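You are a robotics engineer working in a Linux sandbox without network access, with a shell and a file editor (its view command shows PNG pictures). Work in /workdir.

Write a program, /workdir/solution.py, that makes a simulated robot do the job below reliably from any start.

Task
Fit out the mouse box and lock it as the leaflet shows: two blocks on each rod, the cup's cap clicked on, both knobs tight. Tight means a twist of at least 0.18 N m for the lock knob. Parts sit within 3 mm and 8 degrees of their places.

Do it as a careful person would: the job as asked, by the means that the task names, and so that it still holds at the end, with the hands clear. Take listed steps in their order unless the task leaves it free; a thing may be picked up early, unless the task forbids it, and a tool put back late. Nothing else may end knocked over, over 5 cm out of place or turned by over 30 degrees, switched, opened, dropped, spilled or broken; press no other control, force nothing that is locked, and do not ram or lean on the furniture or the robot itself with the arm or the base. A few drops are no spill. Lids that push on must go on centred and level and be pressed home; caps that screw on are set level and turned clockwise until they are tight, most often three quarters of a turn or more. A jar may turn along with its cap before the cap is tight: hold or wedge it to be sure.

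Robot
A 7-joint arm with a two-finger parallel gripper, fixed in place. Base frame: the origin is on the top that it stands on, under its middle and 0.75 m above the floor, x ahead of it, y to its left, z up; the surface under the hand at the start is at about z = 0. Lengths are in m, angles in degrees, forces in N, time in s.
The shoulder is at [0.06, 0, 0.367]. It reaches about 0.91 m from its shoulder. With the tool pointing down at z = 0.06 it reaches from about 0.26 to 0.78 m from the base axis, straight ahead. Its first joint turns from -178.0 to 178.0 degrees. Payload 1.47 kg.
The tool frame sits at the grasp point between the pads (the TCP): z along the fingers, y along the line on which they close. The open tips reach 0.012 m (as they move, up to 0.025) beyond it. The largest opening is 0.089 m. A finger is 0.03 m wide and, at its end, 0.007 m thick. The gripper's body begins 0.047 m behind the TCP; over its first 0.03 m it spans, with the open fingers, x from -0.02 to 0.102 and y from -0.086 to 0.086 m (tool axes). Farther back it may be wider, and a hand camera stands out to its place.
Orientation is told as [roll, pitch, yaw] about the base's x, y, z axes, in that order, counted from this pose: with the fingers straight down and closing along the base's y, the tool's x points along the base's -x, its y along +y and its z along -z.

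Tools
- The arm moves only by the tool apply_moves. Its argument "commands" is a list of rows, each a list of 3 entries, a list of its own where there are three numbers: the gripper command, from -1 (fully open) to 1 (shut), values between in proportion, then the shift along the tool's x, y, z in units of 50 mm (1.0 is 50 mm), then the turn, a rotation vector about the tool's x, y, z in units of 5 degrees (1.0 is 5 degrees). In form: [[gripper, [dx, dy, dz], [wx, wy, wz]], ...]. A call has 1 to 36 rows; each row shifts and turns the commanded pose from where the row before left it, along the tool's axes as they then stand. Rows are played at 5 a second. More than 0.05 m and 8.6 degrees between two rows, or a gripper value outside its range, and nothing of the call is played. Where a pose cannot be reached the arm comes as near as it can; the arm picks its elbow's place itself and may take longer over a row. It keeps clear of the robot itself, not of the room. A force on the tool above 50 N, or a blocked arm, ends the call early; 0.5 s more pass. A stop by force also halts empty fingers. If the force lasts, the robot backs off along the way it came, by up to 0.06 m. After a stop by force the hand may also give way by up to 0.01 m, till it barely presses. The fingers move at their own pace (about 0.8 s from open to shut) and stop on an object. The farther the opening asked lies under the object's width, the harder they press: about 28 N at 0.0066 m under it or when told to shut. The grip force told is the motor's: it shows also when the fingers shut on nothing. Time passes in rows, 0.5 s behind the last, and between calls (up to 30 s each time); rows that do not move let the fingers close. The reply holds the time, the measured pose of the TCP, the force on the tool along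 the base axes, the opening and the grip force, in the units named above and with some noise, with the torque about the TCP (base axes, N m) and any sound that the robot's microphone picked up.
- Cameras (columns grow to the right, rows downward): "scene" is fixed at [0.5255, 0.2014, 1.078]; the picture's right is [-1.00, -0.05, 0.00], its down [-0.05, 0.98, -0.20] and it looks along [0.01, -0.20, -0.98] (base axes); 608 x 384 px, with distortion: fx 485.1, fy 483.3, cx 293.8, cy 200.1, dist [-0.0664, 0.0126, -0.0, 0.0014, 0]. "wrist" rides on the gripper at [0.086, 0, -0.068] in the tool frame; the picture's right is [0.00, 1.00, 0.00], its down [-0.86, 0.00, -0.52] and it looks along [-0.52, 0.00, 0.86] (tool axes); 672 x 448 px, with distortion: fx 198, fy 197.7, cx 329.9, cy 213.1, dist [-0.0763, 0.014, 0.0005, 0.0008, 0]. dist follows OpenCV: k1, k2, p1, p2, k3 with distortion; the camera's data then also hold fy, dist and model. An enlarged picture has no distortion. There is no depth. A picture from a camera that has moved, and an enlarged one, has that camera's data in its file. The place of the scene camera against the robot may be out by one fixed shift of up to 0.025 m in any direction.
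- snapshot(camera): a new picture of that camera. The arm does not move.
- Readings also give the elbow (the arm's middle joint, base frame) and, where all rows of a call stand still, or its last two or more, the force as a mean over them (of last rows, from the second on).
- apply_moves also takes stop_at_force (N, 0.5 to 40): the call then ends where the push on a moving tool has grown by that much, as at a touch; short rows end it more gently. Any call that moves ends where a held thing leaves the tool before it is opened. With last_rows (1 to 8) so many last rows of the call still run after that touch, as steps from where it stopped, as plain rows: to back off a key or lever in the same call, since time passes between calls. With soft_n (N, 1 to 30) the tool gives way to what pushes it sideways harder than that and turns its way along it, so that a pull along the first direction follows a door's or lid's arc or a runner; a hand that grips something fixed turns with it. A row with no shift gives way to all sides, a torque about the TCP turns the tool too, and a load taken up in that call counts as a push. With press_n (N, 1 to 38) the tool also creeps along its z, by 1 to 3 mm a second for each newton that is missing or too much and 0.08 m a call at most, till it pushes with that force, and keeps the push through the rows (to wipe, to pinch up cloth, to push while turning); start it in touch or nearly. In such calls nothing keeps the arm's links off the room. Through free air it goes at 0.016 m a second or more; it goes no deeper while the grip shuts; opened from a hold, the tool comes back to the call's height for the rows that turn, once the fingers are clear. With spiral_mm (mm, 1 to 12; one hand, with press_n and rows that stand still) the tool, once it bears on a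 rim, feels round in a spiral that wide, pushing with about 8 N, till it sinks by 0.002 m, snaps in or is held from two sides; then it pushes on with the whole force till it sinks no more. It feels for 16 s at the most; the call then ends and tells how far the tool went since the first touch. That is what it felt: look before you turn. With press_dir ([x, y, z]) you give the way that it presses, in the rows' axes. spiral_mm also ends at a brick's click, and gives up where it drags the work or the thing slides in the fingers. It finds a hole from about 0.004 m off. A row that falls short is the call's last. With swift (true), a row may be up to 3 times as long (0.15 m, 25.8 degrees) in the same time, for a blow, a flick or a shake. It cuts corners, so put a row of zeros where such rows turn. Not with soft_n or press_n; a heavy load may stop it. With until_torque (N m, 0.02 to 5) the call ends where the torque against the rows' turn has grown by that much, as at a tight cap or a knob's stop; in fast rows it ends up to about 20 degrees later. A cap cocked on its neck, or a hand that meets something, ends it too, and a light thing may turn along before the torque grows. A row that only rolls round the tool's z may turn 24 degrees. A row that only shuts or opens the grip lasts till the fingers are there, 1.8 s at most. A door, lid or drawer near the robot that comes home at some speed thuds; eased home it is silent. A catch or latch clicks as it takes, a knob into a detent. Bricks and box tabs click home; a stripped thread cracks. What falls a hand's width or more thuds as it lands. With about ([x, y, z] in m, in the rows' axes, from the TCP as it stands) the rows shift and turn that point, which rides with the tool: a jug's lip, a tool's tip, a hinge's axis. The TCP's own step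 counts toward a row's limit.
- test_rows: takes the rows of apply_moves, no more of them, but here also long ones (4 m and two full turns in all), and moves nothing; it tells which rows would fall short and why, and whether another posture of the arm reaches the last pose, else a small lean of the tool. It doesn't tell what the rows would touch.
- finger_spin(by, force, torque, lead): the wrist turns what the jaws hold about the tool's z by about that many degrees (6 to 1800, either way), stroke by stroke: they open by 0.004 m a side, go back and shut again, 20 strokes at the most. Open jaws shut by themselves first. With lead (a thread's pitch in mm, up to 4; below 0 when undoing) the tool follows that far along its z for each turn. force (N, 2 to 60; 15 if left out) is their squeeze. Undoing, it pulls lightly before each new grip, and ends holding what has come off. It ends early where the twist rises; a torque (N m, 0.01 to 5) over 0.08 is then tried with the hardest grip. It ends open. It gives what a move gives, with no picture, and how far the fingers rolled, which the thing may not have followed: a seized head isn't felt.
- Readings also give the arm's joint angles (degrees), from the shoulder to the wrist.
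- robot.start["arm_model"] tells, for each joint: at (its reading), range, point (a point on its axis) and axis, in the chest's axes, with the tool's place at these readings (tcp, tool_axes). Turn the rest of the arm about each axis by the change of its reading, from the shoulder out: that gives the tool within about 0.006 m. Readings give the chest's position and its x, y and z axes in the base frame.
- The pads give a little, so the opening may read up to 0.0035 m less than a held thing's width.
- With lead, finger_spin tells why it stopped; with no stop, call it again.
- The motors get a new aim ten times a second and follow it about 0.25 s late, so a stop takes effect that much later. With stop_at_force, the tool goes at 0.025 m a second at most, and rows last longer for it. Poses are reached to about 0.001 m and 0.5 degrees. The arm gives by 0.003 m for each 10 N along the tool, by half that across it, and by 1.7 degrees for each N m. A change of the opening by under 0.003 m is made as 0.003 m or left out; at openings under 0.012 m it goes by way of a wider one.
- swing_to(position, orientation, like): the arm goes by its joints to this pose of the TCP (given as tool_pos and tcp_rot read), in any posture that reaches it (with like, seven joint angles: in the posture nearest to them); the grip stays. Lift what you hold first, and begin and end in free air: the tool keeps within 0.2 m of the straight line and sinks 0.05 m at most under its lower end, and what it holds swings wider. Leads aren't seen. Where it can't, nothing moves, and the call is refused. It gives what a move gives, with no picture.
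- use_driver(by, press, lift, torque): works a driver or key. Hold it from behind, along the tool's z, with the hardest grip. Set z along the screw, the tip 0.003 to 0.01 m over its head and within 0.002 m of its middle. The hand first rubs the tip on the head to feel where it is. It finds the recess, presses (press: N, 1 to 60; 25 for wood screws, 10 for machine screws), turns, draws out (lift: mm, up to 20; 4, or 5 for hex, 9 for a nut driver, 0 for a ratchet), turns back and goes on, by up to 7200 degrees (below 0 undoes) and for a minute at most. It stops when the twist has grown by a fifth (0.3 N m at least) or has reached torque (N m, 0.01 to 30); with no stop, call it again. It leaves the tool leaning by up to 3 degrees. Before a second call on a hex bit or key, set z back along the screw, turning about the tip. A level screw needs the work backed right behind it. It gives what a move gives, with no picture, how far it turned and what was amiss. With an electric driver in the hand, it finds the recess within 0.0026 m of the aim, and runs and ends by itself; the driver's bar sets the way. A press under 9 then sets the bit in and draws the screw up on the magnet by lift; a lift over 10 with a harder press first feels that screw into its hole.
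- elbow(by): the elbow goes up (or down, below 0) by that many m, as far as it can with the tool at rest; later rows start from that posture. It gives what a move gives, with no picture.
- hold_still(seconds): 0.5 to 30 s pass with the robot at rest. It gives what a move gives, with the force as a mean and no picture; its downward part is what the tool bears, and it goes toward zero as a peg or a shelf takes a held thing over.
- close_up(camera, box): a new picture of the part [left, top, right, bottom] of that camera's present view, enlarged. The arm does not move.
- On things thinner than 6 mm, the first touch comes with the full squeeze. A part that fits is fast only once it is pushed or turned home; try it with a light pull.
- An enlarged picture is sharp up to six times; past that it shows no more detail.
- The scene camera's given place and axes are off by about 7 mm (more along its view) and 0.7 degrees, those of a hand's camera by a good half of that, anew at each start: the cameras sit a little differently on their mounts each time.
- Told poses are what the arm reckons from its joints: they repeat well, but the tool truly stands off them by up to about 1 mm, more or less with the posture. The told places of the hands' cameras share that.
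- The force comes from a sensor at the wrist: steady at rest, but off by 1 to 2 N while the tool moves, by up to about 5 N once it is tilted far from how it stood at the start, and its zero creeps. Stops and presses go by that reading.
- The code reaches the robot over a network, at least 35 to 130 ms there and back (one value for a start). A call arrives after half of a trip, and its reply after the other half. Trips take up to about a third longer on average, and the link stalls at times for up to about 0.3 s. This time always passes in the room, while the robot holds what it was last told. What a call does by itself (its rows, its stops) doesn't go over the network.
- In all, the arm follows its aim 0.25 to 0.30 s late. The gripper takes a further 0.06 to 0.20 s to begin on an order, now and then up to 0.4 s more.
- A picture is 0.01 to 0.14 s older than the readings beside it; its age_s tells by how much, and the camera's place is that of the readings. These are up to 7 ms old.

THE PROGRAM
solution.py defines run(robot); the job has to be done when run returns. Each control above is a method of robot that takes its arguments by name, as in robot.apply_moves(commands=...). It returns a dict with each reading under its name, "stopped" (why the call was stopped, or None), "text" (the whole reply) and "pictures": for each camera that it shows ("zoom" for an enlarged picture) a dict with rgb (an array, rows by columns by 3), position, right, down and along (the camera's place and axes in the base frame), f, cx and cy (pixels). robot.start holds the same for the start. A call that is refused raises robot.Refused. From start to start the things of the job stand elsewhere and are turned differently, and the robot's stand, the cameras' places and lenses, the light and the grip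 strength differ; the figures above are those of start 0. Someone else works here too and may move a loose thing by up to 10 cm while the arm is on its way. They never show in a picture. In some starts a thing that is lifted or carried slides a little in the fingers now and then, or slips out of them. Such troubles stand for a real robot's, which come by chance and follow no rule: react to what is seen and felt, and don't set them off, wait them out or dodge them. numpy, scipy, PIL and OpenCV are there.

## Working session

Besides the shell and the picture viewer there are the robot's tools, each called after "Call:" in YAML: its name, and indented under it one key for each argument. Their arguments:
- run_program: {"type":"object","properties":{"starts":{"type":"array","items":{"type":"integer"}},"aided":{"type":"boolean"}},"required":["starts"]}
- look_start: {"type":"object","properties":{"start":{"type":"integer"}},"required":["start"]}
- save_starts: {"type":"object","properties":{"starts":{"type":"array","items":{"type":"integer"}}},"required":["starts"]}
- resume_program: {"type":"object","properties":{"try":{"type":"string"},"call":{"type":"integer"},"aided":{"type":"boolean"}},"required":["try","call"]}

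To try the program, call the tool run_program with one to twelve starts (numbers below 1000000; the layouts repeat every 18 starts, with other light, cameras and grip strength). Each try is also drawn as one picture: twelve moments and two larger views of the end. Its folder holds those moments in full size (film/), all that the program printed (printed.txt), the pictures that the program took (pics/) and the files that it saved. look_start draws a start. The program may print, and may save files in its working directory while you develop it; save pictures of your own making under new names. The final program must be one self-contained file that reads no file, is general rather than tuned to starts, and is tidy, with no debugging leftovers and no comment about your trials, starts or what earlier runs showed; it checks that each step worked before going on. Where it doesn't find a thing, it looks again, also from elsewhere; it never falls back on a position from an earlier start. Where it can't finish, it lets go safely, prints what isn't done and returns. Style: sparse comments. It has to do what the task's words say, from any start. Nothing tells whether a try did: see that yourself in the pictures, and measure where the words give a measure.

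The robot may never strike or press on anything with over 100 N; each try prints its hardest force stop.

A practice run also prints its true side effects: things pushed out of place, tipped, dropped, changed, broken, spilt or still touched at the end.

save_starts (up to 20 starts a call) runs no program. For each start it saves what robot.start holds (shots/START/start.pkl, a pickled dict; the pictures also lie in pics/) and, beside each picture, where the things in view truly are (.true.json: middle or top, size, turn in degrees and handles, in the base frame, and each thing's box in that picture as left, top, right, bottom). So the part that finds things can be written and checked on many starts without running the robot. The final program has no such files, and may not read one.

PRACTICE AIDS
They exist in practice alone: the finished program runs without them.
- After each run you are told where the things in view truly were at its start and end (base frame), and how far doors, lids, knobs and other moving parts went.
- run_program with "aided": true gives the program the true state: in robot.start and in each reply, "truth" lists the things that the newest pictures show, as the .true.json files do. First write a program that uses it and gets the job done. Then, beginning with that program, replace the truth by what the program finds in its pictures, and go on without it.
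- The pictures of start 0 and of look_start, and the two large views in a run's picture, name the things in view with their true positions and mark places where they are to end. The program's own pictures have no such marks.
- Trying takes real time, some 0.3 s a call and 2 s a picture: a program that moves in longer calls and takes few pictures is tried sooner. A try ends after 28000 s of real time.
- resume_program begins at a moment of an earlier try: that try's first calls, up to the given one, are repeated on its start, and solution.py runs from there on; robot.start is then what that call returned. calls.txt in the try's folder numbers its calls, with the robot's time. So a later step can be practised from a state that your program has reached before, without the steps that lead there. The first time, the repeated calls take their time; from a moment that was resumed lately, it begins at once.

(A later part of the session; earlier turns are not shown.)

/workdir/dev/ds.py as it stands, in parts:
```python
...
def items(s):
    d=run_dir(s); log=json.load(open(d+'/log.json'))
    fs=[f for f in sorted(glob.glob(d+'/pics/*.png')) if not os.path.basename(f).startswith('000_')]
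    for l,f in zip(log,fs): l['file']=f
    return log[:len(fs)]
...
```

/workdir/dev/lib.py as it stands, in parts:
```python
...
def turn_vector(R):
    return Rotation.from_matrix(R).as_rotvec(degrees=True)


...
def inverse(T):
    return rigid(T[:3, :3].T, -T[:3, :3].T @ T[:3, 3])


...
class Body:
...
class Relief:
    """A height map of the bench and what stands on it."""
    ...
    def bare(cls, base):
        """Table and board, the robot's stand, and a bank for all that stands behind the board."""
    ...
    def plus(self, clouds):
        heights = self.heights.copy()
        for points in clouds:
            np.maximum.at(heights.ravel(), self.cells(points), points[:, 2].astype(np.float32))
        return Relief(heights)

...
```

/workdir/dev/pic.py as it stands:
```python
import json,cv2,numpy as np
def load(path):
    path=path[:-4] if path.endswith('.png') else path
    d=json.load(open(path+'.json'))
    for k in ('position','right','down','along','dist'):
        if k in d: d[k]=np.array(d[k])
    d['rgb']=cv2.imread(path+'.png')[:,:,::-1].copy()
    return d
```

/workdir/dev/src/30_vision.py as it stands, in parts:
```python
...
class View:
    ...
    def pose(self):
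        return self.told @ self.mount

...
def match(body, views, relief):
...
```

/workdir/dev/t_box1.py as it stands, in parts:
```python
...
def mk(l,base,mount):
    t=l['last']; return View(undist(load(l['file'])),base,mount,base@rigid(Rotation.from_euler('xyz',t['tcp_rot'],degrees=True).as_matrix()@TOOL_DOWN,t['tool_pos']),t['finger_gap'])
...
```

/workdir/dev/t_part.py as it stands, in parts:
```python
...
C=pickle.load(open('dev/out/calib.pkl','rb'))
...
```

View /workdir/dev/out/a.png

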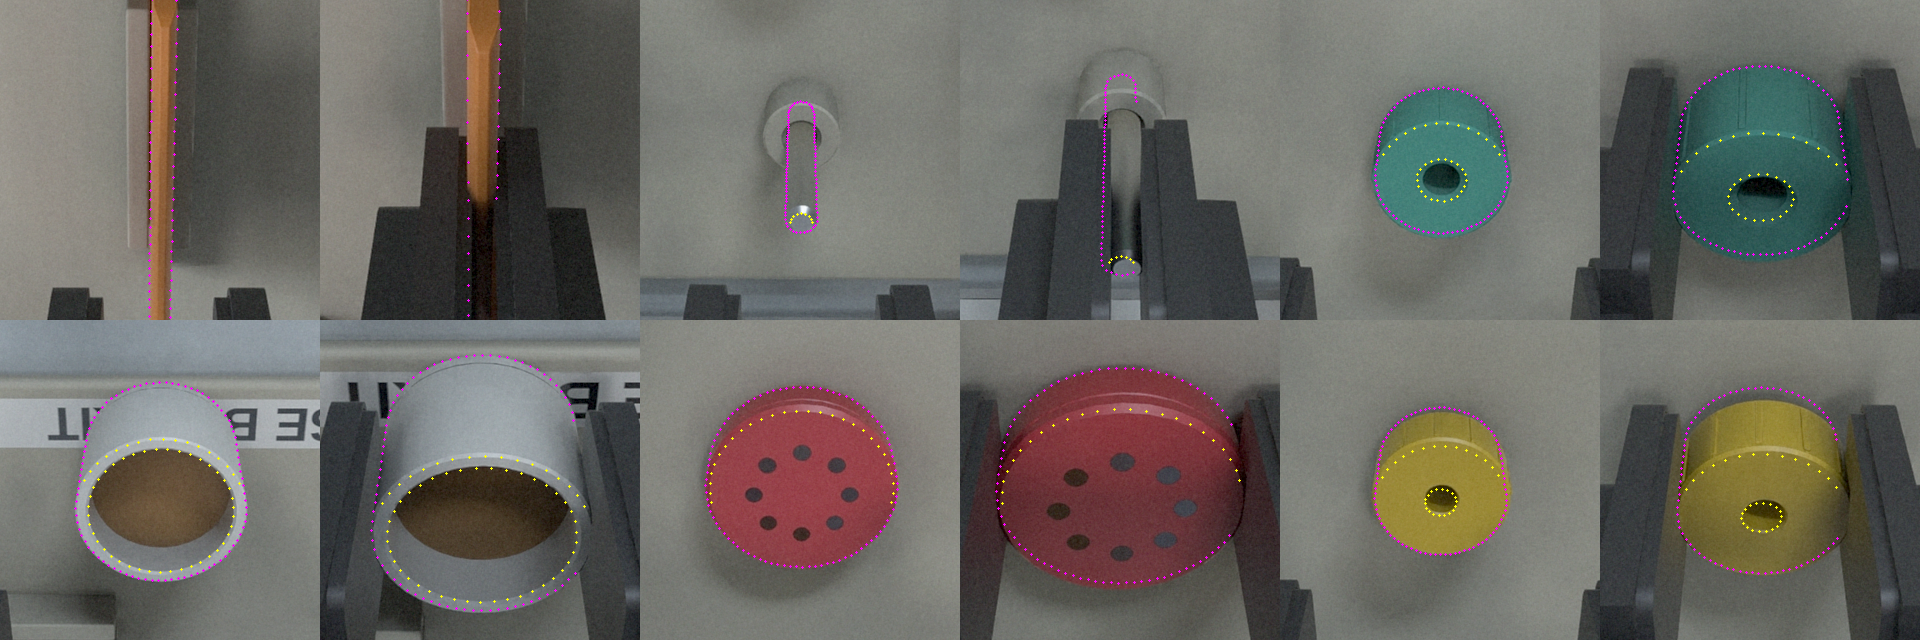

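```bash
cd /workdir; python - <<'E'
import re,glob,numpy as np
np.set_printoptions(precision=2,suppress=True,linewidth=170)
for d in sorted(glob.glob('runs/01[01]_start*')):
    r={}
    for l in open(d+'/printed.txt'):
        m=re.match(r'HAND (\w+) (.*?) \[(.*?)\] tilt \S+ yaw \S+ gap (\S+)',l)
        if m and float(m[4])>.003 and m[2] in('bait rod','bait block','lure cup','vented cap'): r.setdefault(m[1],[]).append([float(x) for x in m[3].split()])
    print(d[-7:],*[np.round(np.median(np.array(v)[:,1]),2) for v in r.values()],end=' | ')
E
cat > dev/t_box3.py <<'E'
from t_part import *
R=defaultdict(list)
for s in STARTS:
    base=inverse(C[s][0]); mount=C[s][1]; box=Body(BOX,np.eye(4)); rel=Relief.bare(base).plus([box.cloud])
    k=0
    for l in items(s):
        if l['tag']=='calib' or l['tag'] in('placed baffle','placed bait rod'):
            v=mk(l,base,mount); b=Body(BOX,np.eye(4)); q=fit(b,[v],rel,(2,2,2),(.02,.02,.5),(1.2,.8,.5,.5))
            R[l['tag'],k if l['tag']=='calib' else 0].append([q,*(b.at*1e3),turn_vector(b.pose[:3,:3])[2]]); k+=1
print()
for k in R: a=np.array(R[k]); print(k,np.median(a,0),a.std(0))
E
python dev/t_box3.py
```

```text
_start0 0.4 0.0 0.0 0.2 | _start1 -0.3 -0.05 -0.75 -0.35 | start10 0.15 0.5 -0.15 0.1 | start11 -0.5 -0.45 -0.7 -0.45 | start12 -0.1 -0.3 -0.6 -0.8 | start13 0.1 0.0 0.05 0.15 | start14 0.8 0.5 0.15 0.3 | _start2 0.2 0.05 -0.05 -0.05 | _start3 -0.2 0.2 -0.5 -0.3 | _start4 0.2 0.1 -0.1 -0.1 | _start5 0.2 0.1 -0.1 0.25 | _start6 0.5 0.5 0.8 0.4 | _start8 -0.3 -0.45 -0.45 -0.25 | _start9 0.1 0.2 0.0 -0.1 | 
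('calib', 0) [ 0.84 -0.19  0.02 -0.17 -0.04] [0.03 0.14 0.07 0.22 0.03]
('calib', 1) [ 0.9  -0.    0.06  0.05 -0.02] [0.02 0.12 0.11 0.09 0.03]
('calib', 2) [ 0.85  0.03 -0.04  0.15 -0.01] [0.03 0.1  0.08 0.13 0.06]
('calib', 3) [ 0.88  0.07 -0.06  0.03  0.  ] [0.01 0.12 0.1  0.07 0.03]
('calib', 4) [ 0.89 -0.02 -0.01 -0.03  0.01] [0.01 0.12 0.1  0.09 0.03]
('placed baffle', 0) [ 0.82 -0.06 -0.06  0.19  0.03] [0.02 0.27 0.29 0.35 0.05]
('placed bait rod', 0) [ 0.77  0.13 -0.22  0.1  -0.01] [0.03 0.29 0.21 0.31 0.08]
```

```bash
cd /workdir; ls; ls dev dev/src; cat dev/build.sh; cat dev/src/10_geometry.py; cat dev/src/20_models.py
```

```text
dev
pics
runs
shots
solution.py
start0
dev:
ba0.py
base.py
build.sh
ds.py
e1.py
fit0.py
fit1.py
hand_tab.py
handgeo.py
lib.py
mont.py
out
pic.py
proto.py
proto2.py
proto3.py
rect.py
sheet.py
src
t_box0.py
t_box1.py
t_box2.py
t_box3.py
t_part.py

dev/src:
10_geometry.py
20_models.py
30_vision.py
#!/bin/bash
cd /workdir; cat dev/src/*.py > dev/lib.py
"""Fits out the mouse box and locks it.

Poses are 4x4 matrices in the bench frame: its origin lies on the table under the box, x runs along
the box toward the lid, y toward the baffles' holders. Lengths are in m, angles in degrees.
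"""
import itertools
from dataclasses import dataclass, field

import cv2
import numpy as np
from scipy.optimize import least_squares
from scipy.spatial.transform import Rotation

MM = 0.001
EX, EY, UP = np.eye(3)
TOOL_DOWN = np.diag([-1.0, 1.0, -1.0])


class Trouble(Exception):
    """A step did not work; another look and another try may mend it."""


# ---------------------------------------------------------------- geometry

def turn(vector):
    return Rotation.from_rotvec(vector, degrees=True).as_matrix()


def turn_vector(R):
    return Rotation.from_matrix(R).as_rotvec(degrees=True)


def unit(v):
    return v / (np.linalg.norm(v, axis=-1, keepdims=True) + 1e-12)


def angle(a, b):
    return np.degrees(np.arccos(np.clip(unit(a) @ unit(b), -1, 1)))


def swing(a, b):
    """The least rotation that takes direction a to direction b."""
    return turn(unit(np.cross(a, b)) * angle(a, b))


def rigid(R=np.eye(3), at=(0, 0, 0)):
    T = np.eye(4)
    T[:3, :3], T[:3, 3] = R, at
    return T


def inverse(T):
    return rigid(T[:3, :3].T, -T[:3, :3].T @ T[:3, 3])


def apply(T, points):
    return np.asarray(points) @ T[:3, :3].T + T[:3, 3]


def moved(T, shift=(0, 0, 0), R=np.eye(3)):
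    """T shifted, and turned about its own origin, along the outer frame's axes."""
    return rigid(R @ T[:3, :3], T[:3, 3] + shift)


def grid(*axes):
    return np.stack(np.meshgrid(*axes, indexing='ij'), -1).reshape(-1, len(axes))


def span(low, high, step):
    return np.linspace(low, high, int(np.ceil((high - low) / step - 1e-6)) + 1)


def slab(x0, x1, y0, y1, z, step=0.7 * MM):
    return grid(span(x0, x1, step), span(y0, y1, step), [z])


def disc(x, y, z, radius, step=0.7 * MM):
    points = slab(-radius, radius, -radius, radius, z, step)
    return points[np.hypot(points[:, 0], points[:, 1]) <= radius] + [x, y, 0]


def skin(low, high, step):
    """Points on the six faces of a cuboid."""
    axes = [span(a, b, step) for a, b in zip(low, high)]
    return np.vstack([grid(*[a[[0, -1]] if j == i else a for j, a in enumerate(axes)]) for i in range(3)])


def circle(x, y, z, radius, count=48):
    """An edge: rows of point, tangent and the direction from which it can be seen."""
    a = np.arange(count) * 2 * np.pi / count
    c, s, zero = np.cos(a), np.sin(a), np.zeros(count)
    return np.c_[x + radius * c, y + radius * s, z + zero, -s, c, zero, zero, zero, zero + np.sign(z)]


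def rectangle(x0, x1, y0, y1, z, step):
    corners = np.array([[x0, y0, z], [x1, y0, z], [x1, y1, z], [x0, y1, z]])
    rows = []
    for a, b in zip(corners, np.roll(corners, -1, 0)):
        count = max(2, round(np.linalg.norm(b - a) / step))
        rows += [[*(a + (b - a) * (i + 0.5) / count), *unit(b - a), 0, 0, np.sign(z)] for i in range(count)]
    return np.array(rows)


# ---------------------------------------------------------------- the kit

@dataclass(eq=False)
class Kind:
    name: str
    size: np.ndarray
    hull: np.ndarray
    cloud: np.ndarray
    marks: np.ndarray
    colour: str = None
    round: bool = True
    either_way_up: bool = False


@dataclass(eq=False)
class Body:
    kind: Kind
    pose: np.ndarray
    holder: np.ndarray = field(default_factory=lambda: np.zeros((0, 3)))

    @property
    def at(self):
        return self.pose[:3, 3]

    @property
    def axis(self):
        return self.pose[:3, 2]

    @property
    def tilt(self):
        tilt = angle(self.axis, UP)
        return min(tilt, 180 - tilt) if self.kind.either_way_up else tilt

    @property
    def cloud(self):
        return apply(self.pose, self.kind.cloud)


def round_kind(name, diameter, height, chamfer, rings, colour=None, either_way_up=False):
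    """rings: (radius, +1 or -1 for the top or bottom face) of the circles that show on it."""
    r, h, c = diameter / 2 * MM, height / 2 * MM, chamfer * MM
    hull = np.vstack([circle(0, 0, s * z, radius)[:, :3] for s in (1, -1) for radius, z in ((r, h - c), (r - c, h))])
    wall = [circle(0, 0, z, r, int(r * 9000))[:, :3] for z in span(-h, h, 0.7 * MM)]
    cloud = np.vstack(wall + [disc(0, 0, s * h, r) for s in (1, -1)])
    marks = np.vstack([circle(0, 0, s * h, radius * MM, 12 + int(2 * radius)) for radius, s in rings])
    return Kind(name, 2 * np.array([r, r, h]), hull, cloud, marks, colour, True, either_way_up)


def baffle_kind():
    half = np.array([42, 2, 24.5]) * MM
    hull = np.vstack([grid(*zip(-h, h)) for h in half - 0.7 * MM * (1 - np.eye(3))])
    return Kind('baffle', 2 * half, hull, skin(-half, half, 0.7 * MM), np.zeros((0, 9)), 'orange', False, True)


def lid_kind():
    half = np.array([132, 72, 2]) * MM
    cloud = np.vstack([skin(-half, half, 0.7 * MM), skin(*HANDLE, 0.7 * MM)])
    marks = np.vstack([rectangle(*LABEL, 2 * MM, 5 * MM)] + [circle(s * STUD_X, 0, 2 * MM, 3.8 * MM, 16) for s in (1, -1)])
    return Kind('lid', 2 * half, grid(*zip(-half, half)), cloud, marks, None, False)


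def box_kind():
    clouds = [slab(-0.135, 0.135, -0.075, 0.075, 0.028), slab(-0.11, 0.11, -0.07, 0.07, FLOOR)]
    marks = [rectangle(-0.1097, 0.1097, -0.0698, 0.0698, RIM, 4 * MM), rectangle(-0.1072, 0.1072, -0.0673, 0.0673, RIM, 6 * MM),
             circle(0, RING_Y, 0.0345, 0.0204, 40)]
    clouds += [circle(0, RING_Y, 0.035, r * MM, 200)[:, :3] for r in (18.5, 19.2, 20)]
    for s in (1, -1):
        blocks = [(0.1075, 0.11, -0.07, 0.07), (0, 0.11, 0.0675, 0.07), (0, 0.11, -0.07, -0.0675), (0.11, 0.13, -0.01, 0.01),
                  (0.019, 0.0285, 0.007, 0.0176), (0.101, 0.108, 0.007, 0.0176)]
        clouds += [slab(*block, RIM) * [s, 1, 1] for block in blocks]
        clouds += [disc(s * SOCKET_X, SOCKET_Y, SOCKET_TOP, 0.008), disc(s * STUD_X, 0, STUD_TOP, 0.003)]
        marks += [circle(s * SOCKET_X, SOCKET_Y, SOCKET_TOP, r, 24) for r in (0.008, 0.0049)]
        marks += [circle(s * STUD_X, 0, STUD_TOP, 0.002, 12), rectangle(s * 0.019, s * 0.022, 0.007, 0.0176, 0.0805, 2 * MM)]
    return Kind('box', np.array([0.27, 0.15, STUD_TOP]), None, np.vstack(clouds), np.vstack(marks), None, False)


BOARD, BOARD_TOP = (-0.35, 0.35, -0.125, 0.215), 0.005
FLOOR, RIM = 0.031, 0.081
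SLOT_X, SLOT_Y = 0.0648, 0.012
SOCKET_X, SOCKET_Y, SOCKET_TOP = 0.065, -0.030, 0.043
RING_Y = -0.035
STUD_X, STUD_TOP = 0.120, 0.097
LABEL = (-0.075, 0.075, 0.0215, 0.064)
HANDLE = (-0.035, -0.0065, 0.002), (0.035, 0.0065, 0.022)

BOX, BAFFLE, LID = box_kind(), baffle_kind(), lid_kind()
ROD = round_kind('rod', 6, 48, 1, [(2, 1), (2, -1)], either_way_up=True)
BLOCK = round_kind('block', 27, 16, 0.5, [(13.2, 1), (13.2, -1), (5, 1), (5, -1)], 'teal', True)
CUP = round_kind('cup', 34, 26, 0.5, [(16.7, 1), (14.5, 1), (16.7, -1)])
CAP = round_kind('cap', 40, 10, 1, [(19, 1), (19, -1)], 'red')
KNOB = round_kind('knob', 27, 17, 0.5, [(13.2, 1), (13.2, -1), (3.2, 1), (3.2, -1)], 'yellow')


class Relief:
    """A height map of the bench and what stands on it."""
    LOW, SHAPE = np.array([-0.7, -0.45]), (1250, 900)

    def __init__(self, heights):
        self.heights = heights
        self.widened = {0: heights}

    @classmethod
    def bare(cls, base):
        """Table and board, the robot's stand, and a bank for all that stands behind the board."""
        points = np.c_[grid(*map(np.arange, cls.SHAPE)) * MM + cls.LOW, np.zeros(np.prod(cls.SHAPE))]
        (x, y, _), (sx, sy, _) = points.T, apply(inverse(base), points).T
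        heights = BOARD_TOP * ((x > BOARD[0]) & (x < BOARD[1]) & (y > BOARD[2]) & (y < BOARD[3]))
        heights = np.maximum(heights, np.clip((BOARD[2] - 0.01 - y) * 2.4, 0, 0.28))
        heights = np.maximum(heights, 0.1 * ((abs(sx) < 0.14) & (sy > -0.13) & (sy < 0.215)))
        return cls(heights.reshape(cls.SHAPE).astype(np.float32))

    def cells(self, points):
        i = ((points[..., 0] - self.LOW[0]) / MM + 0.5).astype(int).clip(0, self.SHAPE[0] - 1)
        j = ((points[..., 1] - self.LOW[1]) / MM + 0.5).astype(int).clip(0, self.SHAPE[1] - 1)
        return i * self.SHAPE[1] + j

    def plus(self, clouds):
        heights = self.heights.copy()
        for points in clouds:
            np.maximum.at(heights.ravel(), self.cells(points), points[:, 2].astype(np.float32))
        return Relief(heights)

    def under(self, points, margin=0):
        """The greatest height within so many mm of each point."""
        if margin not in self.widened:
            self.widened[margin] = cv2.dilate(self.heights, np.ones((2 * margin + 1,) * 2, np.uint8))
        return self.widened[margin].ravel()[self.cells(points)]

    def shortfall(self, points, margin=0):
        """How far a set of points has to rise to be clear."""
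        return (self.under(points, margin) - points[..., 2]).max(-1)

    def hides(self, points, eye):
        rays = points[:, None] + unit(eye - points)[:, None] * np.arange(0.004, 0.12, 0.0015)[:, None]
        return self.shortfall(rays) > 1.2 * MM


# ---------------------------------------------------------------- the hand

FULL_GAP = 0.0889
FINGER = np.array([  # half width, inner and outer face from the pad, start and end behind the tip
    [16, 0, 7, 0, 38], [9, 0, 12.5, 8, 40], [15, 3, 17, 38, 65], [12, 17, 24, 44, 65], [12, 24, 31, 51, 70],
    [7, 31, 51, 56, 85]]) * MM
PALM = np.array([[(-28, -51, -90), (28, 51, -47)], [(-54, -48, -135), (38, 48, -78)], [(-48, -48, -300), (48, 48, -135)]]) * MM
CAMERA_HOUSING = np.array([(-25, -18, -40), (26, 18, 10)]) * MM


def tip_reach(gap):
    """How far the fingertips stand beyond the tool frame; they swing on 55 mm links."""
    return np.sqrt(0.055 ** 2 - (gap / 2 - 0.009) ** 2) - 0.030


def hand_cuboids(gap):
    tip, cuboids = tip_reach(gap), []
    for (x, y0, y1, h0, h1), side in itertools.product(FINGER, (1, -1)):
        y0, y1 = sorted([side * (gap / 2 + y0), side * (gap / 2 + y1)])
        cuboids.append([(-x, y0, tip - h1), (x, y1, tip - h0)])
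    return np.concatenate([cuboids, PALM])


def hand_points(gap, camera_at):
    """Points on the hand's surface, in the tool frame."""
    cuboids = list(hand_cuboids(gap)) + [CAMERA_HOUSING + camera_at]
    steps = [3.6] * 2 + [5] * (2 * len(FINGER) - 2) + [9, 25, 35, 9]
    points = np.vstack([skin(low, high, step * MM) for (low, high), step in zip(cuboids, steps)])
    # the corners of the fingertips are rounded
    centre = np.array([0.012, 0, tip_reach(gap) - 0.004])
    beyond = (abs(points) * [1, 0, 0] + points * [0, 0, 1] - centre)
    corner = (beyond[:, 0] > 0) & (beyond[:, 2] > 0)
    excess = beyond[corner] - unit(beyond[corner]) * np.minimum(np.linalg.norm(beyond[corner], axis=1), 0.004)[:, None]
    points[corner] -= excess * np.c_[np.sign(points[corner, 0]), np.ones((corner.sum(), 2))]
    return points


def hand_hides(points, eye, gap):
    """Which points the hand hides from the eye; all in the tool frame."""
    cuboids = hand_cuboids(gap)[:-1]
    ray = points - eye + 1e-9
    t = (cuboids[:, :, None] - eye) / ray
    enter, leave = t.min(1).max(-1), t.max(1).min(-1)
    return ((enter < leave) & (enter < 0.98) & (leave > 0)).any(0)
```

```bash
cd /workdir; cat dev/src/30_vision.py; cat dev/ds.py; cat dev/t_part.py
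```

```text
# ---------------------------------------------------------------- pictures

TINTS = {'teal': (-1, 1, 0), 'red': (1, -0.7, -0.3), 'yellow': (0.4, 0.6, -1), 'orange': (1, -0.3, -0.7)}


class View:
    """A picture without distortion, with the camera's pose and the hand's."""

    def __init__(self, picture, base, mount=np.eye(4), tool=None, gap=FULL_GAP):
        self.rgb = np.asarray(picture['rgb'], np.float32)
        self.f, self.centre = picture['f'], np.array([picture['cx'], picture['cy']])
        axes = Rotation.from_matrix(np.c_[picture['right'], picture['down'], picture['along']]).as_matrix()
        self.told = base @ rigid(axes, picture['position'])
        self.mount, self.tool, self.gap = mount, tool, gap
        self.channels = {}

    @property
    def pose(self):
        return self.told @ self.mount

    @property
    def eye(self):
        return self.pose[:3, 3]

    def project(self, points):
        v = apply(inverse(self.pose), points)
        return v[..., :2] / np.maximum(v[..., 2:], MM) * self.f + self.centre

    def rays(self, pixels):
        pixels = np.asarray(pixels, float)
        return np.concatenate([(pixels - self.centre) / self.f, np.ones_like(pixels[..., :1])], -1) @ self.pose[:3, :3].T

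    def on_level(self, pixels, z):
        rays = self.rays(pixels)
        return self.eye + rays * (z - self.eye[2]) / np.minimum(rays[..., 2:], -0.05)

    def scale(self, point):
        """Pixels to the metre at a point."""
        return self.f / max(apply(inverse(self.pose), point)[2], 0.02)

    def sees(self, points, relief=None):
        pixels = self.project(points)
        seen = ((pixels > 4) & (pixels < np.array(self.rgb.shape[1::-1]) - 5)).all(-1)
        if self.tool is not None:
            to_tool = inverse(self.tool)
            seen &= ~hand_hides(apply(to_tool, points), apply(to_tool, self.eye), self.gap)
        return seen if relief is None else seen & ~relief.hides(points, self.eye)

    def channel(self, name):
        if name not in self.channels:
            rgb = cv2.GaussianBlur(self.rgb, (0, 0), 0.9)
            if name in TINTS:
                self.channels[name] = rgb @ np.float32(TINTS[name]) / (rgb.mean(2) + 40)
            else:
                self.channels[name] = np.log(rgb.mean(2) + 10)
        return self.channels[name]

    def mask(self, colour):
        logs = np.log(cv2.GaussianBlur(self.rgb, (0, 0), 1.0) + 10)
        rg, gb = logs[..., 0] - logs[..., 1], logs[..., 1] - logs[..., 2]
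        if colour == 'brown':
            rg, gb = rg - np.median(rg), gb - np.median(gb)
            return (rg > 0.1) & (gb > 0.1) & (rg + gb > 0.32) & (gb < 2.2 * rg + 0.1) & (rg < gb + 0.3)
        return {'teal': (rg < -0.33) & (gb < 0.33) & (gb > -0.1), 'red': rg - gb > 0.5,
                'yellow': (gb > 0.55) & (rg < 0.3 * gb + 0.02) & (rg > -0.1),
                'orange': (rg > 0.33) & (gb > 0.38) & (rg > 0.42 * gb)}[colour]

    def grain(self, blur):
        """Edge directions as doubled angles, of nearly the same weight for weak and strong edges."""
        key = round(blur, 1)
        if key not in self.channels:
            logs = np.log(cv2.GaussianBlur(self.rgb, (0, 0), 1.2) + 10)
            gx, gy = cv2.Sobel(logs, -1, 1, 0), cv2.Sobel(logs, -1, 0, 1)
            xx, yy, xy = (gx * gx).mean(2), (gy * gy).mean(2), (gx * gy).mean(2)
            field = np.dstack([xx - yy, 2 * xy]) / (xx + yy + 6 * np.median(xx + yy) + 1e-4)[..., None]
            self.channels[key] = cv2.GaussianBlur(field, (0, 0), max(key, 0.5))
        return self.channels[key]


def sample(image, pixels):
    flat = np.asarray(pixels, np.float32).reshape(-1, 2)
    padded = np.vstack([flat, np.zeros((-len(flat) % 512, 2), np.float32)]).reshape(-1, 512, 2)
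    values = cv2.remap(image, padded, None, cv2.INTER_LINEAR, borderMode=cv2.BORDER_REPLICATE)
    return values.reshape(-1, *image.shape[2:])[:len(flat)].reshape(*np.shape(pixels)[:-1], *image.shape[2:])


def blobs(mask, least):
    count, labels, stats, _ = cv2.connectedComponentsWithStats(mask.astype(np.uint8))
    return [np.argwhere(labels == i)[:, ::-1] for i in range(1, count) if stats[i, cv2.CC_STAT_AREA] >= least]


def outline(body, view, count=90):
    """Points and tangents along the body's silhouette, which runs clockwise in the picture."""
    vertices = apply(body.pose, body.kind.hull)
    order = cv2.convexHull(view.project(vertices).astype(np.float32), returnPoints=False).ravel()
    a, b = vertices[order], vertices[np.roll(order, -1)]
    lengths = np.linalg.norm(np.cross(b - a, unit(a - view.eye)), axis=1) + 1e-9
    ends = np.cumsum(lengths)
    along = (np.arange(count) + 0.5) * ends[-1] / count
    i = np.searchsorted(ends, along)
    return b[i] - (b - a)[i] * ((ends[i] - along) / lengths[i])[:, None], unit(b - a)[i]


def contours(body, view, relief):
    """The edges of a body that a view should show: points, tangents, and which lie on the silhouette."""
    marks, R = body.kind.marks, body.pose[:3, :3]
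    points, tangents = apply(body.pose, marks[:, :3]), marks[:, 3:6] @ R.T
    facing = (marks[:, 6:] @ R.T * unit(view.eye - points)).sum(1) > 0.25
    points, tangents, rim = points[facing], tangents[facing], np.zeros(facing.sum(), bool)
    if body.kind.hull is not None:
        edge, along = outline(body, view)
        border = view.project(edge).astype(np.float32)
        gap = 0.7 * MM * view.scale(body.at)
        inner = np.array([cv2.pointPolygonTest(border, tuple(p), True) > gap for p in view.project(points)], bool)
        points, tangents = np.vstack([edge, points[inner]]), np.vstack([along, tangents[inner]])
        rim = np.arange(len(points)) < len(edge)
    seen = view.sees(points, relief)
    return points[seen], tangents[seen], rim[seen]


def trace(body, view, relief, reach):
    """Looks for each edge across its expected place.

    Returns the model points whose edge was found, the normals of the planes through the eye and
    those edges, and how many points were in sight.
    """
    points, tangents, rim = contours(body, view, relief)
    if not len(points):
        return points, points, 0
    pixels = view.project(points)
    along = unit(view.project(points + 1e-4 * tangents) - pixels)
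    outward = along[:, ::-1] * [1, -1]
    radius = max(reach * view.scale(body.at), 2.0)
    step = max(0.5, radius / 30)
    offsets = np.arange(-round(radius / step) - 2, round(radius / step) + 3) * step
    lines = pixels[:, None, None] + offsets[:, None, None] * outward[:, None, None] + np.c_[[-3, -1, 1, 3]] * along[:, None, None]

    def slope(channel):
        profile = sample(view.channel(channel), lines).mean(2)
        return (profile[:, :-2] - profile[:, 2:]) / (2 * step)

    strength = abs(slope('grey'))
    if body.kind.colour:
        strength[rim] = slope(body.kind.colour)[rim]
    floor = np.where(rim & bool(body.kind.colour), 0.03, 0.008)
    before, here, after = strength[:, :-2], strength[:, 1:-1], strength[:, 2:]
    peaks = here * ((here >= before) & (here > after) & (here > floor[:, None]))
    best = (peaks * np.exp(-0.7 * (offsets[2:-2] / radius) ** 2)).argmax(1)
    pick = np.arange(len(points)), best
    bend = np.minimum(before[pick] - 2 * here[pick] + after[pick], -1e-9)
    found = peaks[pick] > 0
    edge = pixels + outward * (offsets[best + 2] + found * step * (before[pick] - after[pick]) / (2 * bend))[:, None]
    normals = unit(np.cross(view.rays(edge), view.rays(edge + along)))
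    return points[found], normals[found], len(points)


def fit(body, views, relief, shift, tilt, reaches=(3, 1.5, 0.8, 0.5), mount=None):
    """Moves the body onto its edges and returns the share of them that match.

    shift (mm) and tilt (degrees) tell how far the pose may be out along and about the bench's axes,
    or about the columns of a matrix. With a mount, the camera's seat on the hand is corrected too.
    """
    spread = np.zeros((12, 12))
    for i, (size, factor) in enumerate([(shift, MM), (tilt, np.pi / 180)]):
        spread[3 * i:3 * i + 3, 3 * i:3 * i + 3] = factor * (size if np.ndim(size) == 2 else np.eye(3) * size)
    if mount is not None:
        spread[6:, 6:] = np.diag([5 * MM] * 3 + [0.012] * 3)
    total = np.zeros(12)
    for reach in np.multiply(reaches, MM):
        seen = [trace(body, view, relief, reach) for view in views]
        local = [apply(inverse(body.pose), points) for points, _, _ in seen]
        for _ in range(3):
            H, g = np.eye(12), -total
            for view, own, (_, normals, count) in zip(views, local, seen):
                points, R = apply(body.pose, own), view.pose[:3, :3]
                miss = (normals * (points - view.eye)).sum(1)
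                J = np.c_[normals, np.cross(points - body.at, normals),
                          -normals @ R, -np.cross(points - view.eye, normals) @ R] @ spread
                width = max(reach / 3, 0.7 / view.scale(body.at))
                weight = 1 / (1 + (miss / width) ** 2) / max(count, 40) / (0.06 * MM) ** 2
                H, g = H + J.T @ (J * weight[:, None]), g - J.T @ (weight * miss)
            step = np.linalg.solve(H, g)
            total, step = total + step, spread @ step
            body.pose = moved(body.pose, step[:3], turn(np.degrees(step[3:6])))
            if mount is not None:
                mount[:] = mount @ rigid(turn(np.degrees(step[9:])), step[6:9])
    return match(body, views, relief)


def match(body, views, relief):
    hits, count = 0, 0
    for view in views:
        points, normals, in_sight = trace(body, view, relief, MM)
        hits += (abs((normals * (points - view.eye)).sum(1)) < max(0.4 * MM, 1 / view.scale(body.at))).sum()
        count += in_sight
    return hits / max(count, 40)


def likeness(body, views, relief, shifts, blur, most=150):
    """How well the pictures' edges run along the body's at each of many shifts."""
    total, count = np.zeros(len(shifts)), np.zeros(len(shifts))
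    for view in views:
        points, tangents, _ = contours(body, view, relief)
        keep = np.linspace(0, len(points) - 1, min(most, len(points))).astype(int)
        points, tangents = points[keep], tangents[keep]
        if len(points):
            x, y = unit(view.project(points + 1e-4 * tangents) - view.project(points)).T
            grain = sample(view.grain(blur * view.scale(body.at)), view.project(points + shifts[:, None]))
            total += grain[..., 0] @ (y * y - x * x) - grain[..., 1] @ (2 * x * y)
            count += len(points)
    return total / np.maximum(count, 30)


def slide_to_edges(body, views, relief, reach, step, turns=(0,)):
    """Moves the body to the best of a grid of shifts (mm) and turns about the vertical."""
    shifts = grid(*[span(-r, r, step) for r in reach]) * MM
    best = -1, body.pose
    for by in turns:
        trial = Body(body.kind, moved(body.pose, R=turn(by * UP)))
        scores = likeness(trial, views, relief, shifts, 0.4 * step * MM)
        if scores.max() > best[0]:
            best = scores.max(), moved(trial.pose, shifts[scores.argmax()])
    body.pose = best[1]
    return best[0]


def spot_box(view):
    """The rough pose of a dark box with two orange baffles beside it, or None."""
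    orange = view.mask('orange')
    seeds = view.on_level(np.argwhere(orange)[:, ::-1], 0.04) if orange.any() else np.zeros((0, 3))
    seeds = np.unique(np.round(seeds[np.hypot(*seeds[:, :2].T) < 1.0, :2] / 0.008), axis=0) * 0.008
    seeds = seeds[::len(seeds) // 250 + 1]
    if not len(seeds):
        return None
    orange, grey = cv2.GaussianBlur(orange.astype(np.float32), (0, 0), 1.5), view.channel('grey')
    baffles = [grid(s * np.array([0.03, 0.046, 0.062, 0.078, 0.094]), [0.15], [0.03, 0.045]) for s in (1, -1)]
    inside = grid(span(-0.1, 0.1, 0.04), span(-0.06, 0.06, 0.04), [0.075])
    around = np.vstack([grid(span(-0.1, 0.1, 0.04), [-0.085, 0.085], [0.075]), grid([-0.122, 0.122], [-0.055, -0.03, 0.03, 0.055], [0.075])])
    best = 0.12, None
    for heading, side in itertools.product(range(0, 360, 3), (1, -1)):
        R = turn(heading * UP)
        centres = np.c_[seeds, np.zeros(len(seeds))] - R @ [side * 0.062, 0.15, 0]

        def mean(image, points):
            return sample(image, view.project(centres[:, None] + points @ R.T)).mean(1)

        score = np.sqrt(mean(orange, baffles[0]) * mean(orange, baffles[1])) * (mean(grey, around) - mean(grey, inside))
        if score.max() > best[0]:
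            best = score.max(), rigid(R, centres[score.argmax()])
    return best[1]


def home_in(box, views, bare, reach, turns):
    """Finds the box's edges from a rough pose; returns the share of them that match."""
    for scope, step, by in ((reach, 2.5, turns), ((3, 3, 4), 1, (-1, -0.5, 0, 0.5, 1))):
        slide_to_edges(box, views, bare.plus([box.cloud]), scope, step, by)
    return fit(box, views, bare.plus([box.cloud]), 3, (0.5, 0.5, 1), (1.2, 0.8, 0.5))


def calibrate(box, views, bare, mount):
    """Corrects the box's pose and the camera's mount from views all round the box."""
    sightings = []
    for view in views:
        seen = Body(BOX, box.pose)
        if home_in(seen, [view], bare, (20, 20, 20), range(-4, 5, 2)) > 0.4:
            sightings.append((view.told, inverse(view.pose) @ seen.pose))
    if len(sightings) < 3:
        return 0
    corners = grid([-0.1, 0.1], [-0.06, 0.06], [0.07])

    def poses(x):
        return rigid(turn(x[3:6]), x[:3] * MM), moved(box.pose, x[6:9] * MM, turn(x[9] * UP))

    def misses(x):
        seat, place = poses(x)
        gaps = [apply(told @ seat @ seen, corners) - apply(place, corners) for told, seen in sightings]
        return np.r_[np.ravel(gaps) / (0.7 * MM), x[:3] / (4, 4, 8), x[3:6] / 0.6]

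    mount[:], box.pose = poses(least_squares(misses, np.zeros(10), loss='soft_l1').x)
    return fit(box, views, bare.plus([box.cloud]), 3, (0.1, 0.1, 1), (1.2, 0.8, 0.5, 0.5), mount)

import sys; sys.path.insert(0,'/workdir/dev')
from pic import *
import glob,os
def run_dir(s): return '/workdir/runs/%s_start%d'%('010' if s<2 else '011',s)
def items(s):
    d=run_dir(s); log=json.load(open(d+'/log.json'))
    fs=[f for f in sorted(glob.glob(d+'/pics/*.png')) if not os.path.basename(f).startswith('000_')]
    for l,f in zip(log,fs): l['file']=f
    return log[:len(fs)]
def files(s,*tags): return [l['file'] for l in items(s) if any(l['tag'].startswith(t) for t in tags)]
STARTS=[0,1,2,3,4,5,6,8,9,10,11,12,13,14]
from t_box1 import *
from collections import defaultdict
np.set_printoptions(precision=2,suppress=True,linewidth=170)
C=pickle.load(open('dev/out/calib.pkl','rb'))
K={'baffle':BAFFLE,'bait rod':ROD,'bait block':BLOCK,'lure cup':CUP,'vented cap':CAP,'lock knob':KNOB,'box lid':LID}
def body(t,base):
    k=K[t['name']]; c=np.array(t['centre']); y=t['yaw']+180
    if k is LID: c=c-[0,0,.010]
    elif t['foot_top_z'][0]==.005: c[2]=.005+k.size[2]/2
    return Body(k,base@rigid(turn(y*UP),c))
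if __name__=='__main__':
  S=defaultdict(list); ims=defaultdict(list); rng=np.random.default_rng(0)
  for s in STARTS:
    base=inverse(C[s][0]); mount=C[s][1]; box=Body(BOX,np.eye(4)); rel=Relief.bare(base).plus([box.cloud]); prev=None
    for l in items(s):
        if not l['tag'].startswith(('hover','gripped','lifted','above')) or 'lid' in l['tag']: continue
        tag,name=l['tag'].split(' ',1); v=mk(l,base,mount)
        ts=sorted([t for t in l['truth'] if t['name']==name],key=lambda t:np.linalg.norm(np.subtract(t['centre'],l['last']['tool_pos']-np.array([0,0,.02]))))
        if not ts or (tag!='hover' and l['last']['finger_gap']<.002): continue
        b=body(ts[0],base); p0=b.pose.copy(); own=None
        if tag=='hover':
            b.pose=moved(b.pose,rng.uniform(-1,1,3)*[1,1,0]*MM); q=fit(b,[v],rel,(3,3,.1),(.2,.2,2)); prev=b.pose.copy(); e=(b.at-p0[:3,3])
        elif tag=='gripped':
            b.pose=prev.copy(); q=fit(b,[v],rel,(1.5,1.5,.1),(.5,.5,2),(1.5,.8,.5)); e=b.at-prev[:3,3]; inh=inverse(v.tool)@b.pose
        else:
            b.pose=v.tool@inh; p0=b.pose.copy(); q=fit(b,[v],rel,(.4,.4,3),(.5,.5,.5),(1.5,.8,.5)); e=b.at-p0[:3,3]
        e=e@v.tool[:3,:3]*1e3
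        S[name,tag].append([q,*e,b.tilt,(inverse(v.tool)@b.pose)[1,3]*1e3])
        if s in(3,6) and len([1 for k in ims[s] if k[0]==(name,tag)])==0 and tag in('hover','gripped'):
            u=v.project(b.at); im=draw(v,[b],rel); x,y=int(np.clip(u[0]-160,0,im.shape[1]-320)),int(np.clip(u[1]-160,0,im.shape[0]-320)); ims[s].append(((name,tag),im[y:y+320,x:x+320]))
  for k in S: a=np.array(S[k]); print('%-22s'%' '.join(k),len(a),'q',np.percentile(a[:,0],[0,20,50]),'med',np.median(a[:,1:],0),'mad',np.median(abs(a[:,1:]-np.median(a[:,1:],0)),0)*1.5)
  a=[i for _,i in ims[6]]; a+=[a[0]*0]*(12-len(a)); cv2.imwrite('dev/out/a.png',np.vstack([np.hstack(a[:6]),np.hstack(a[6:12])]))
```

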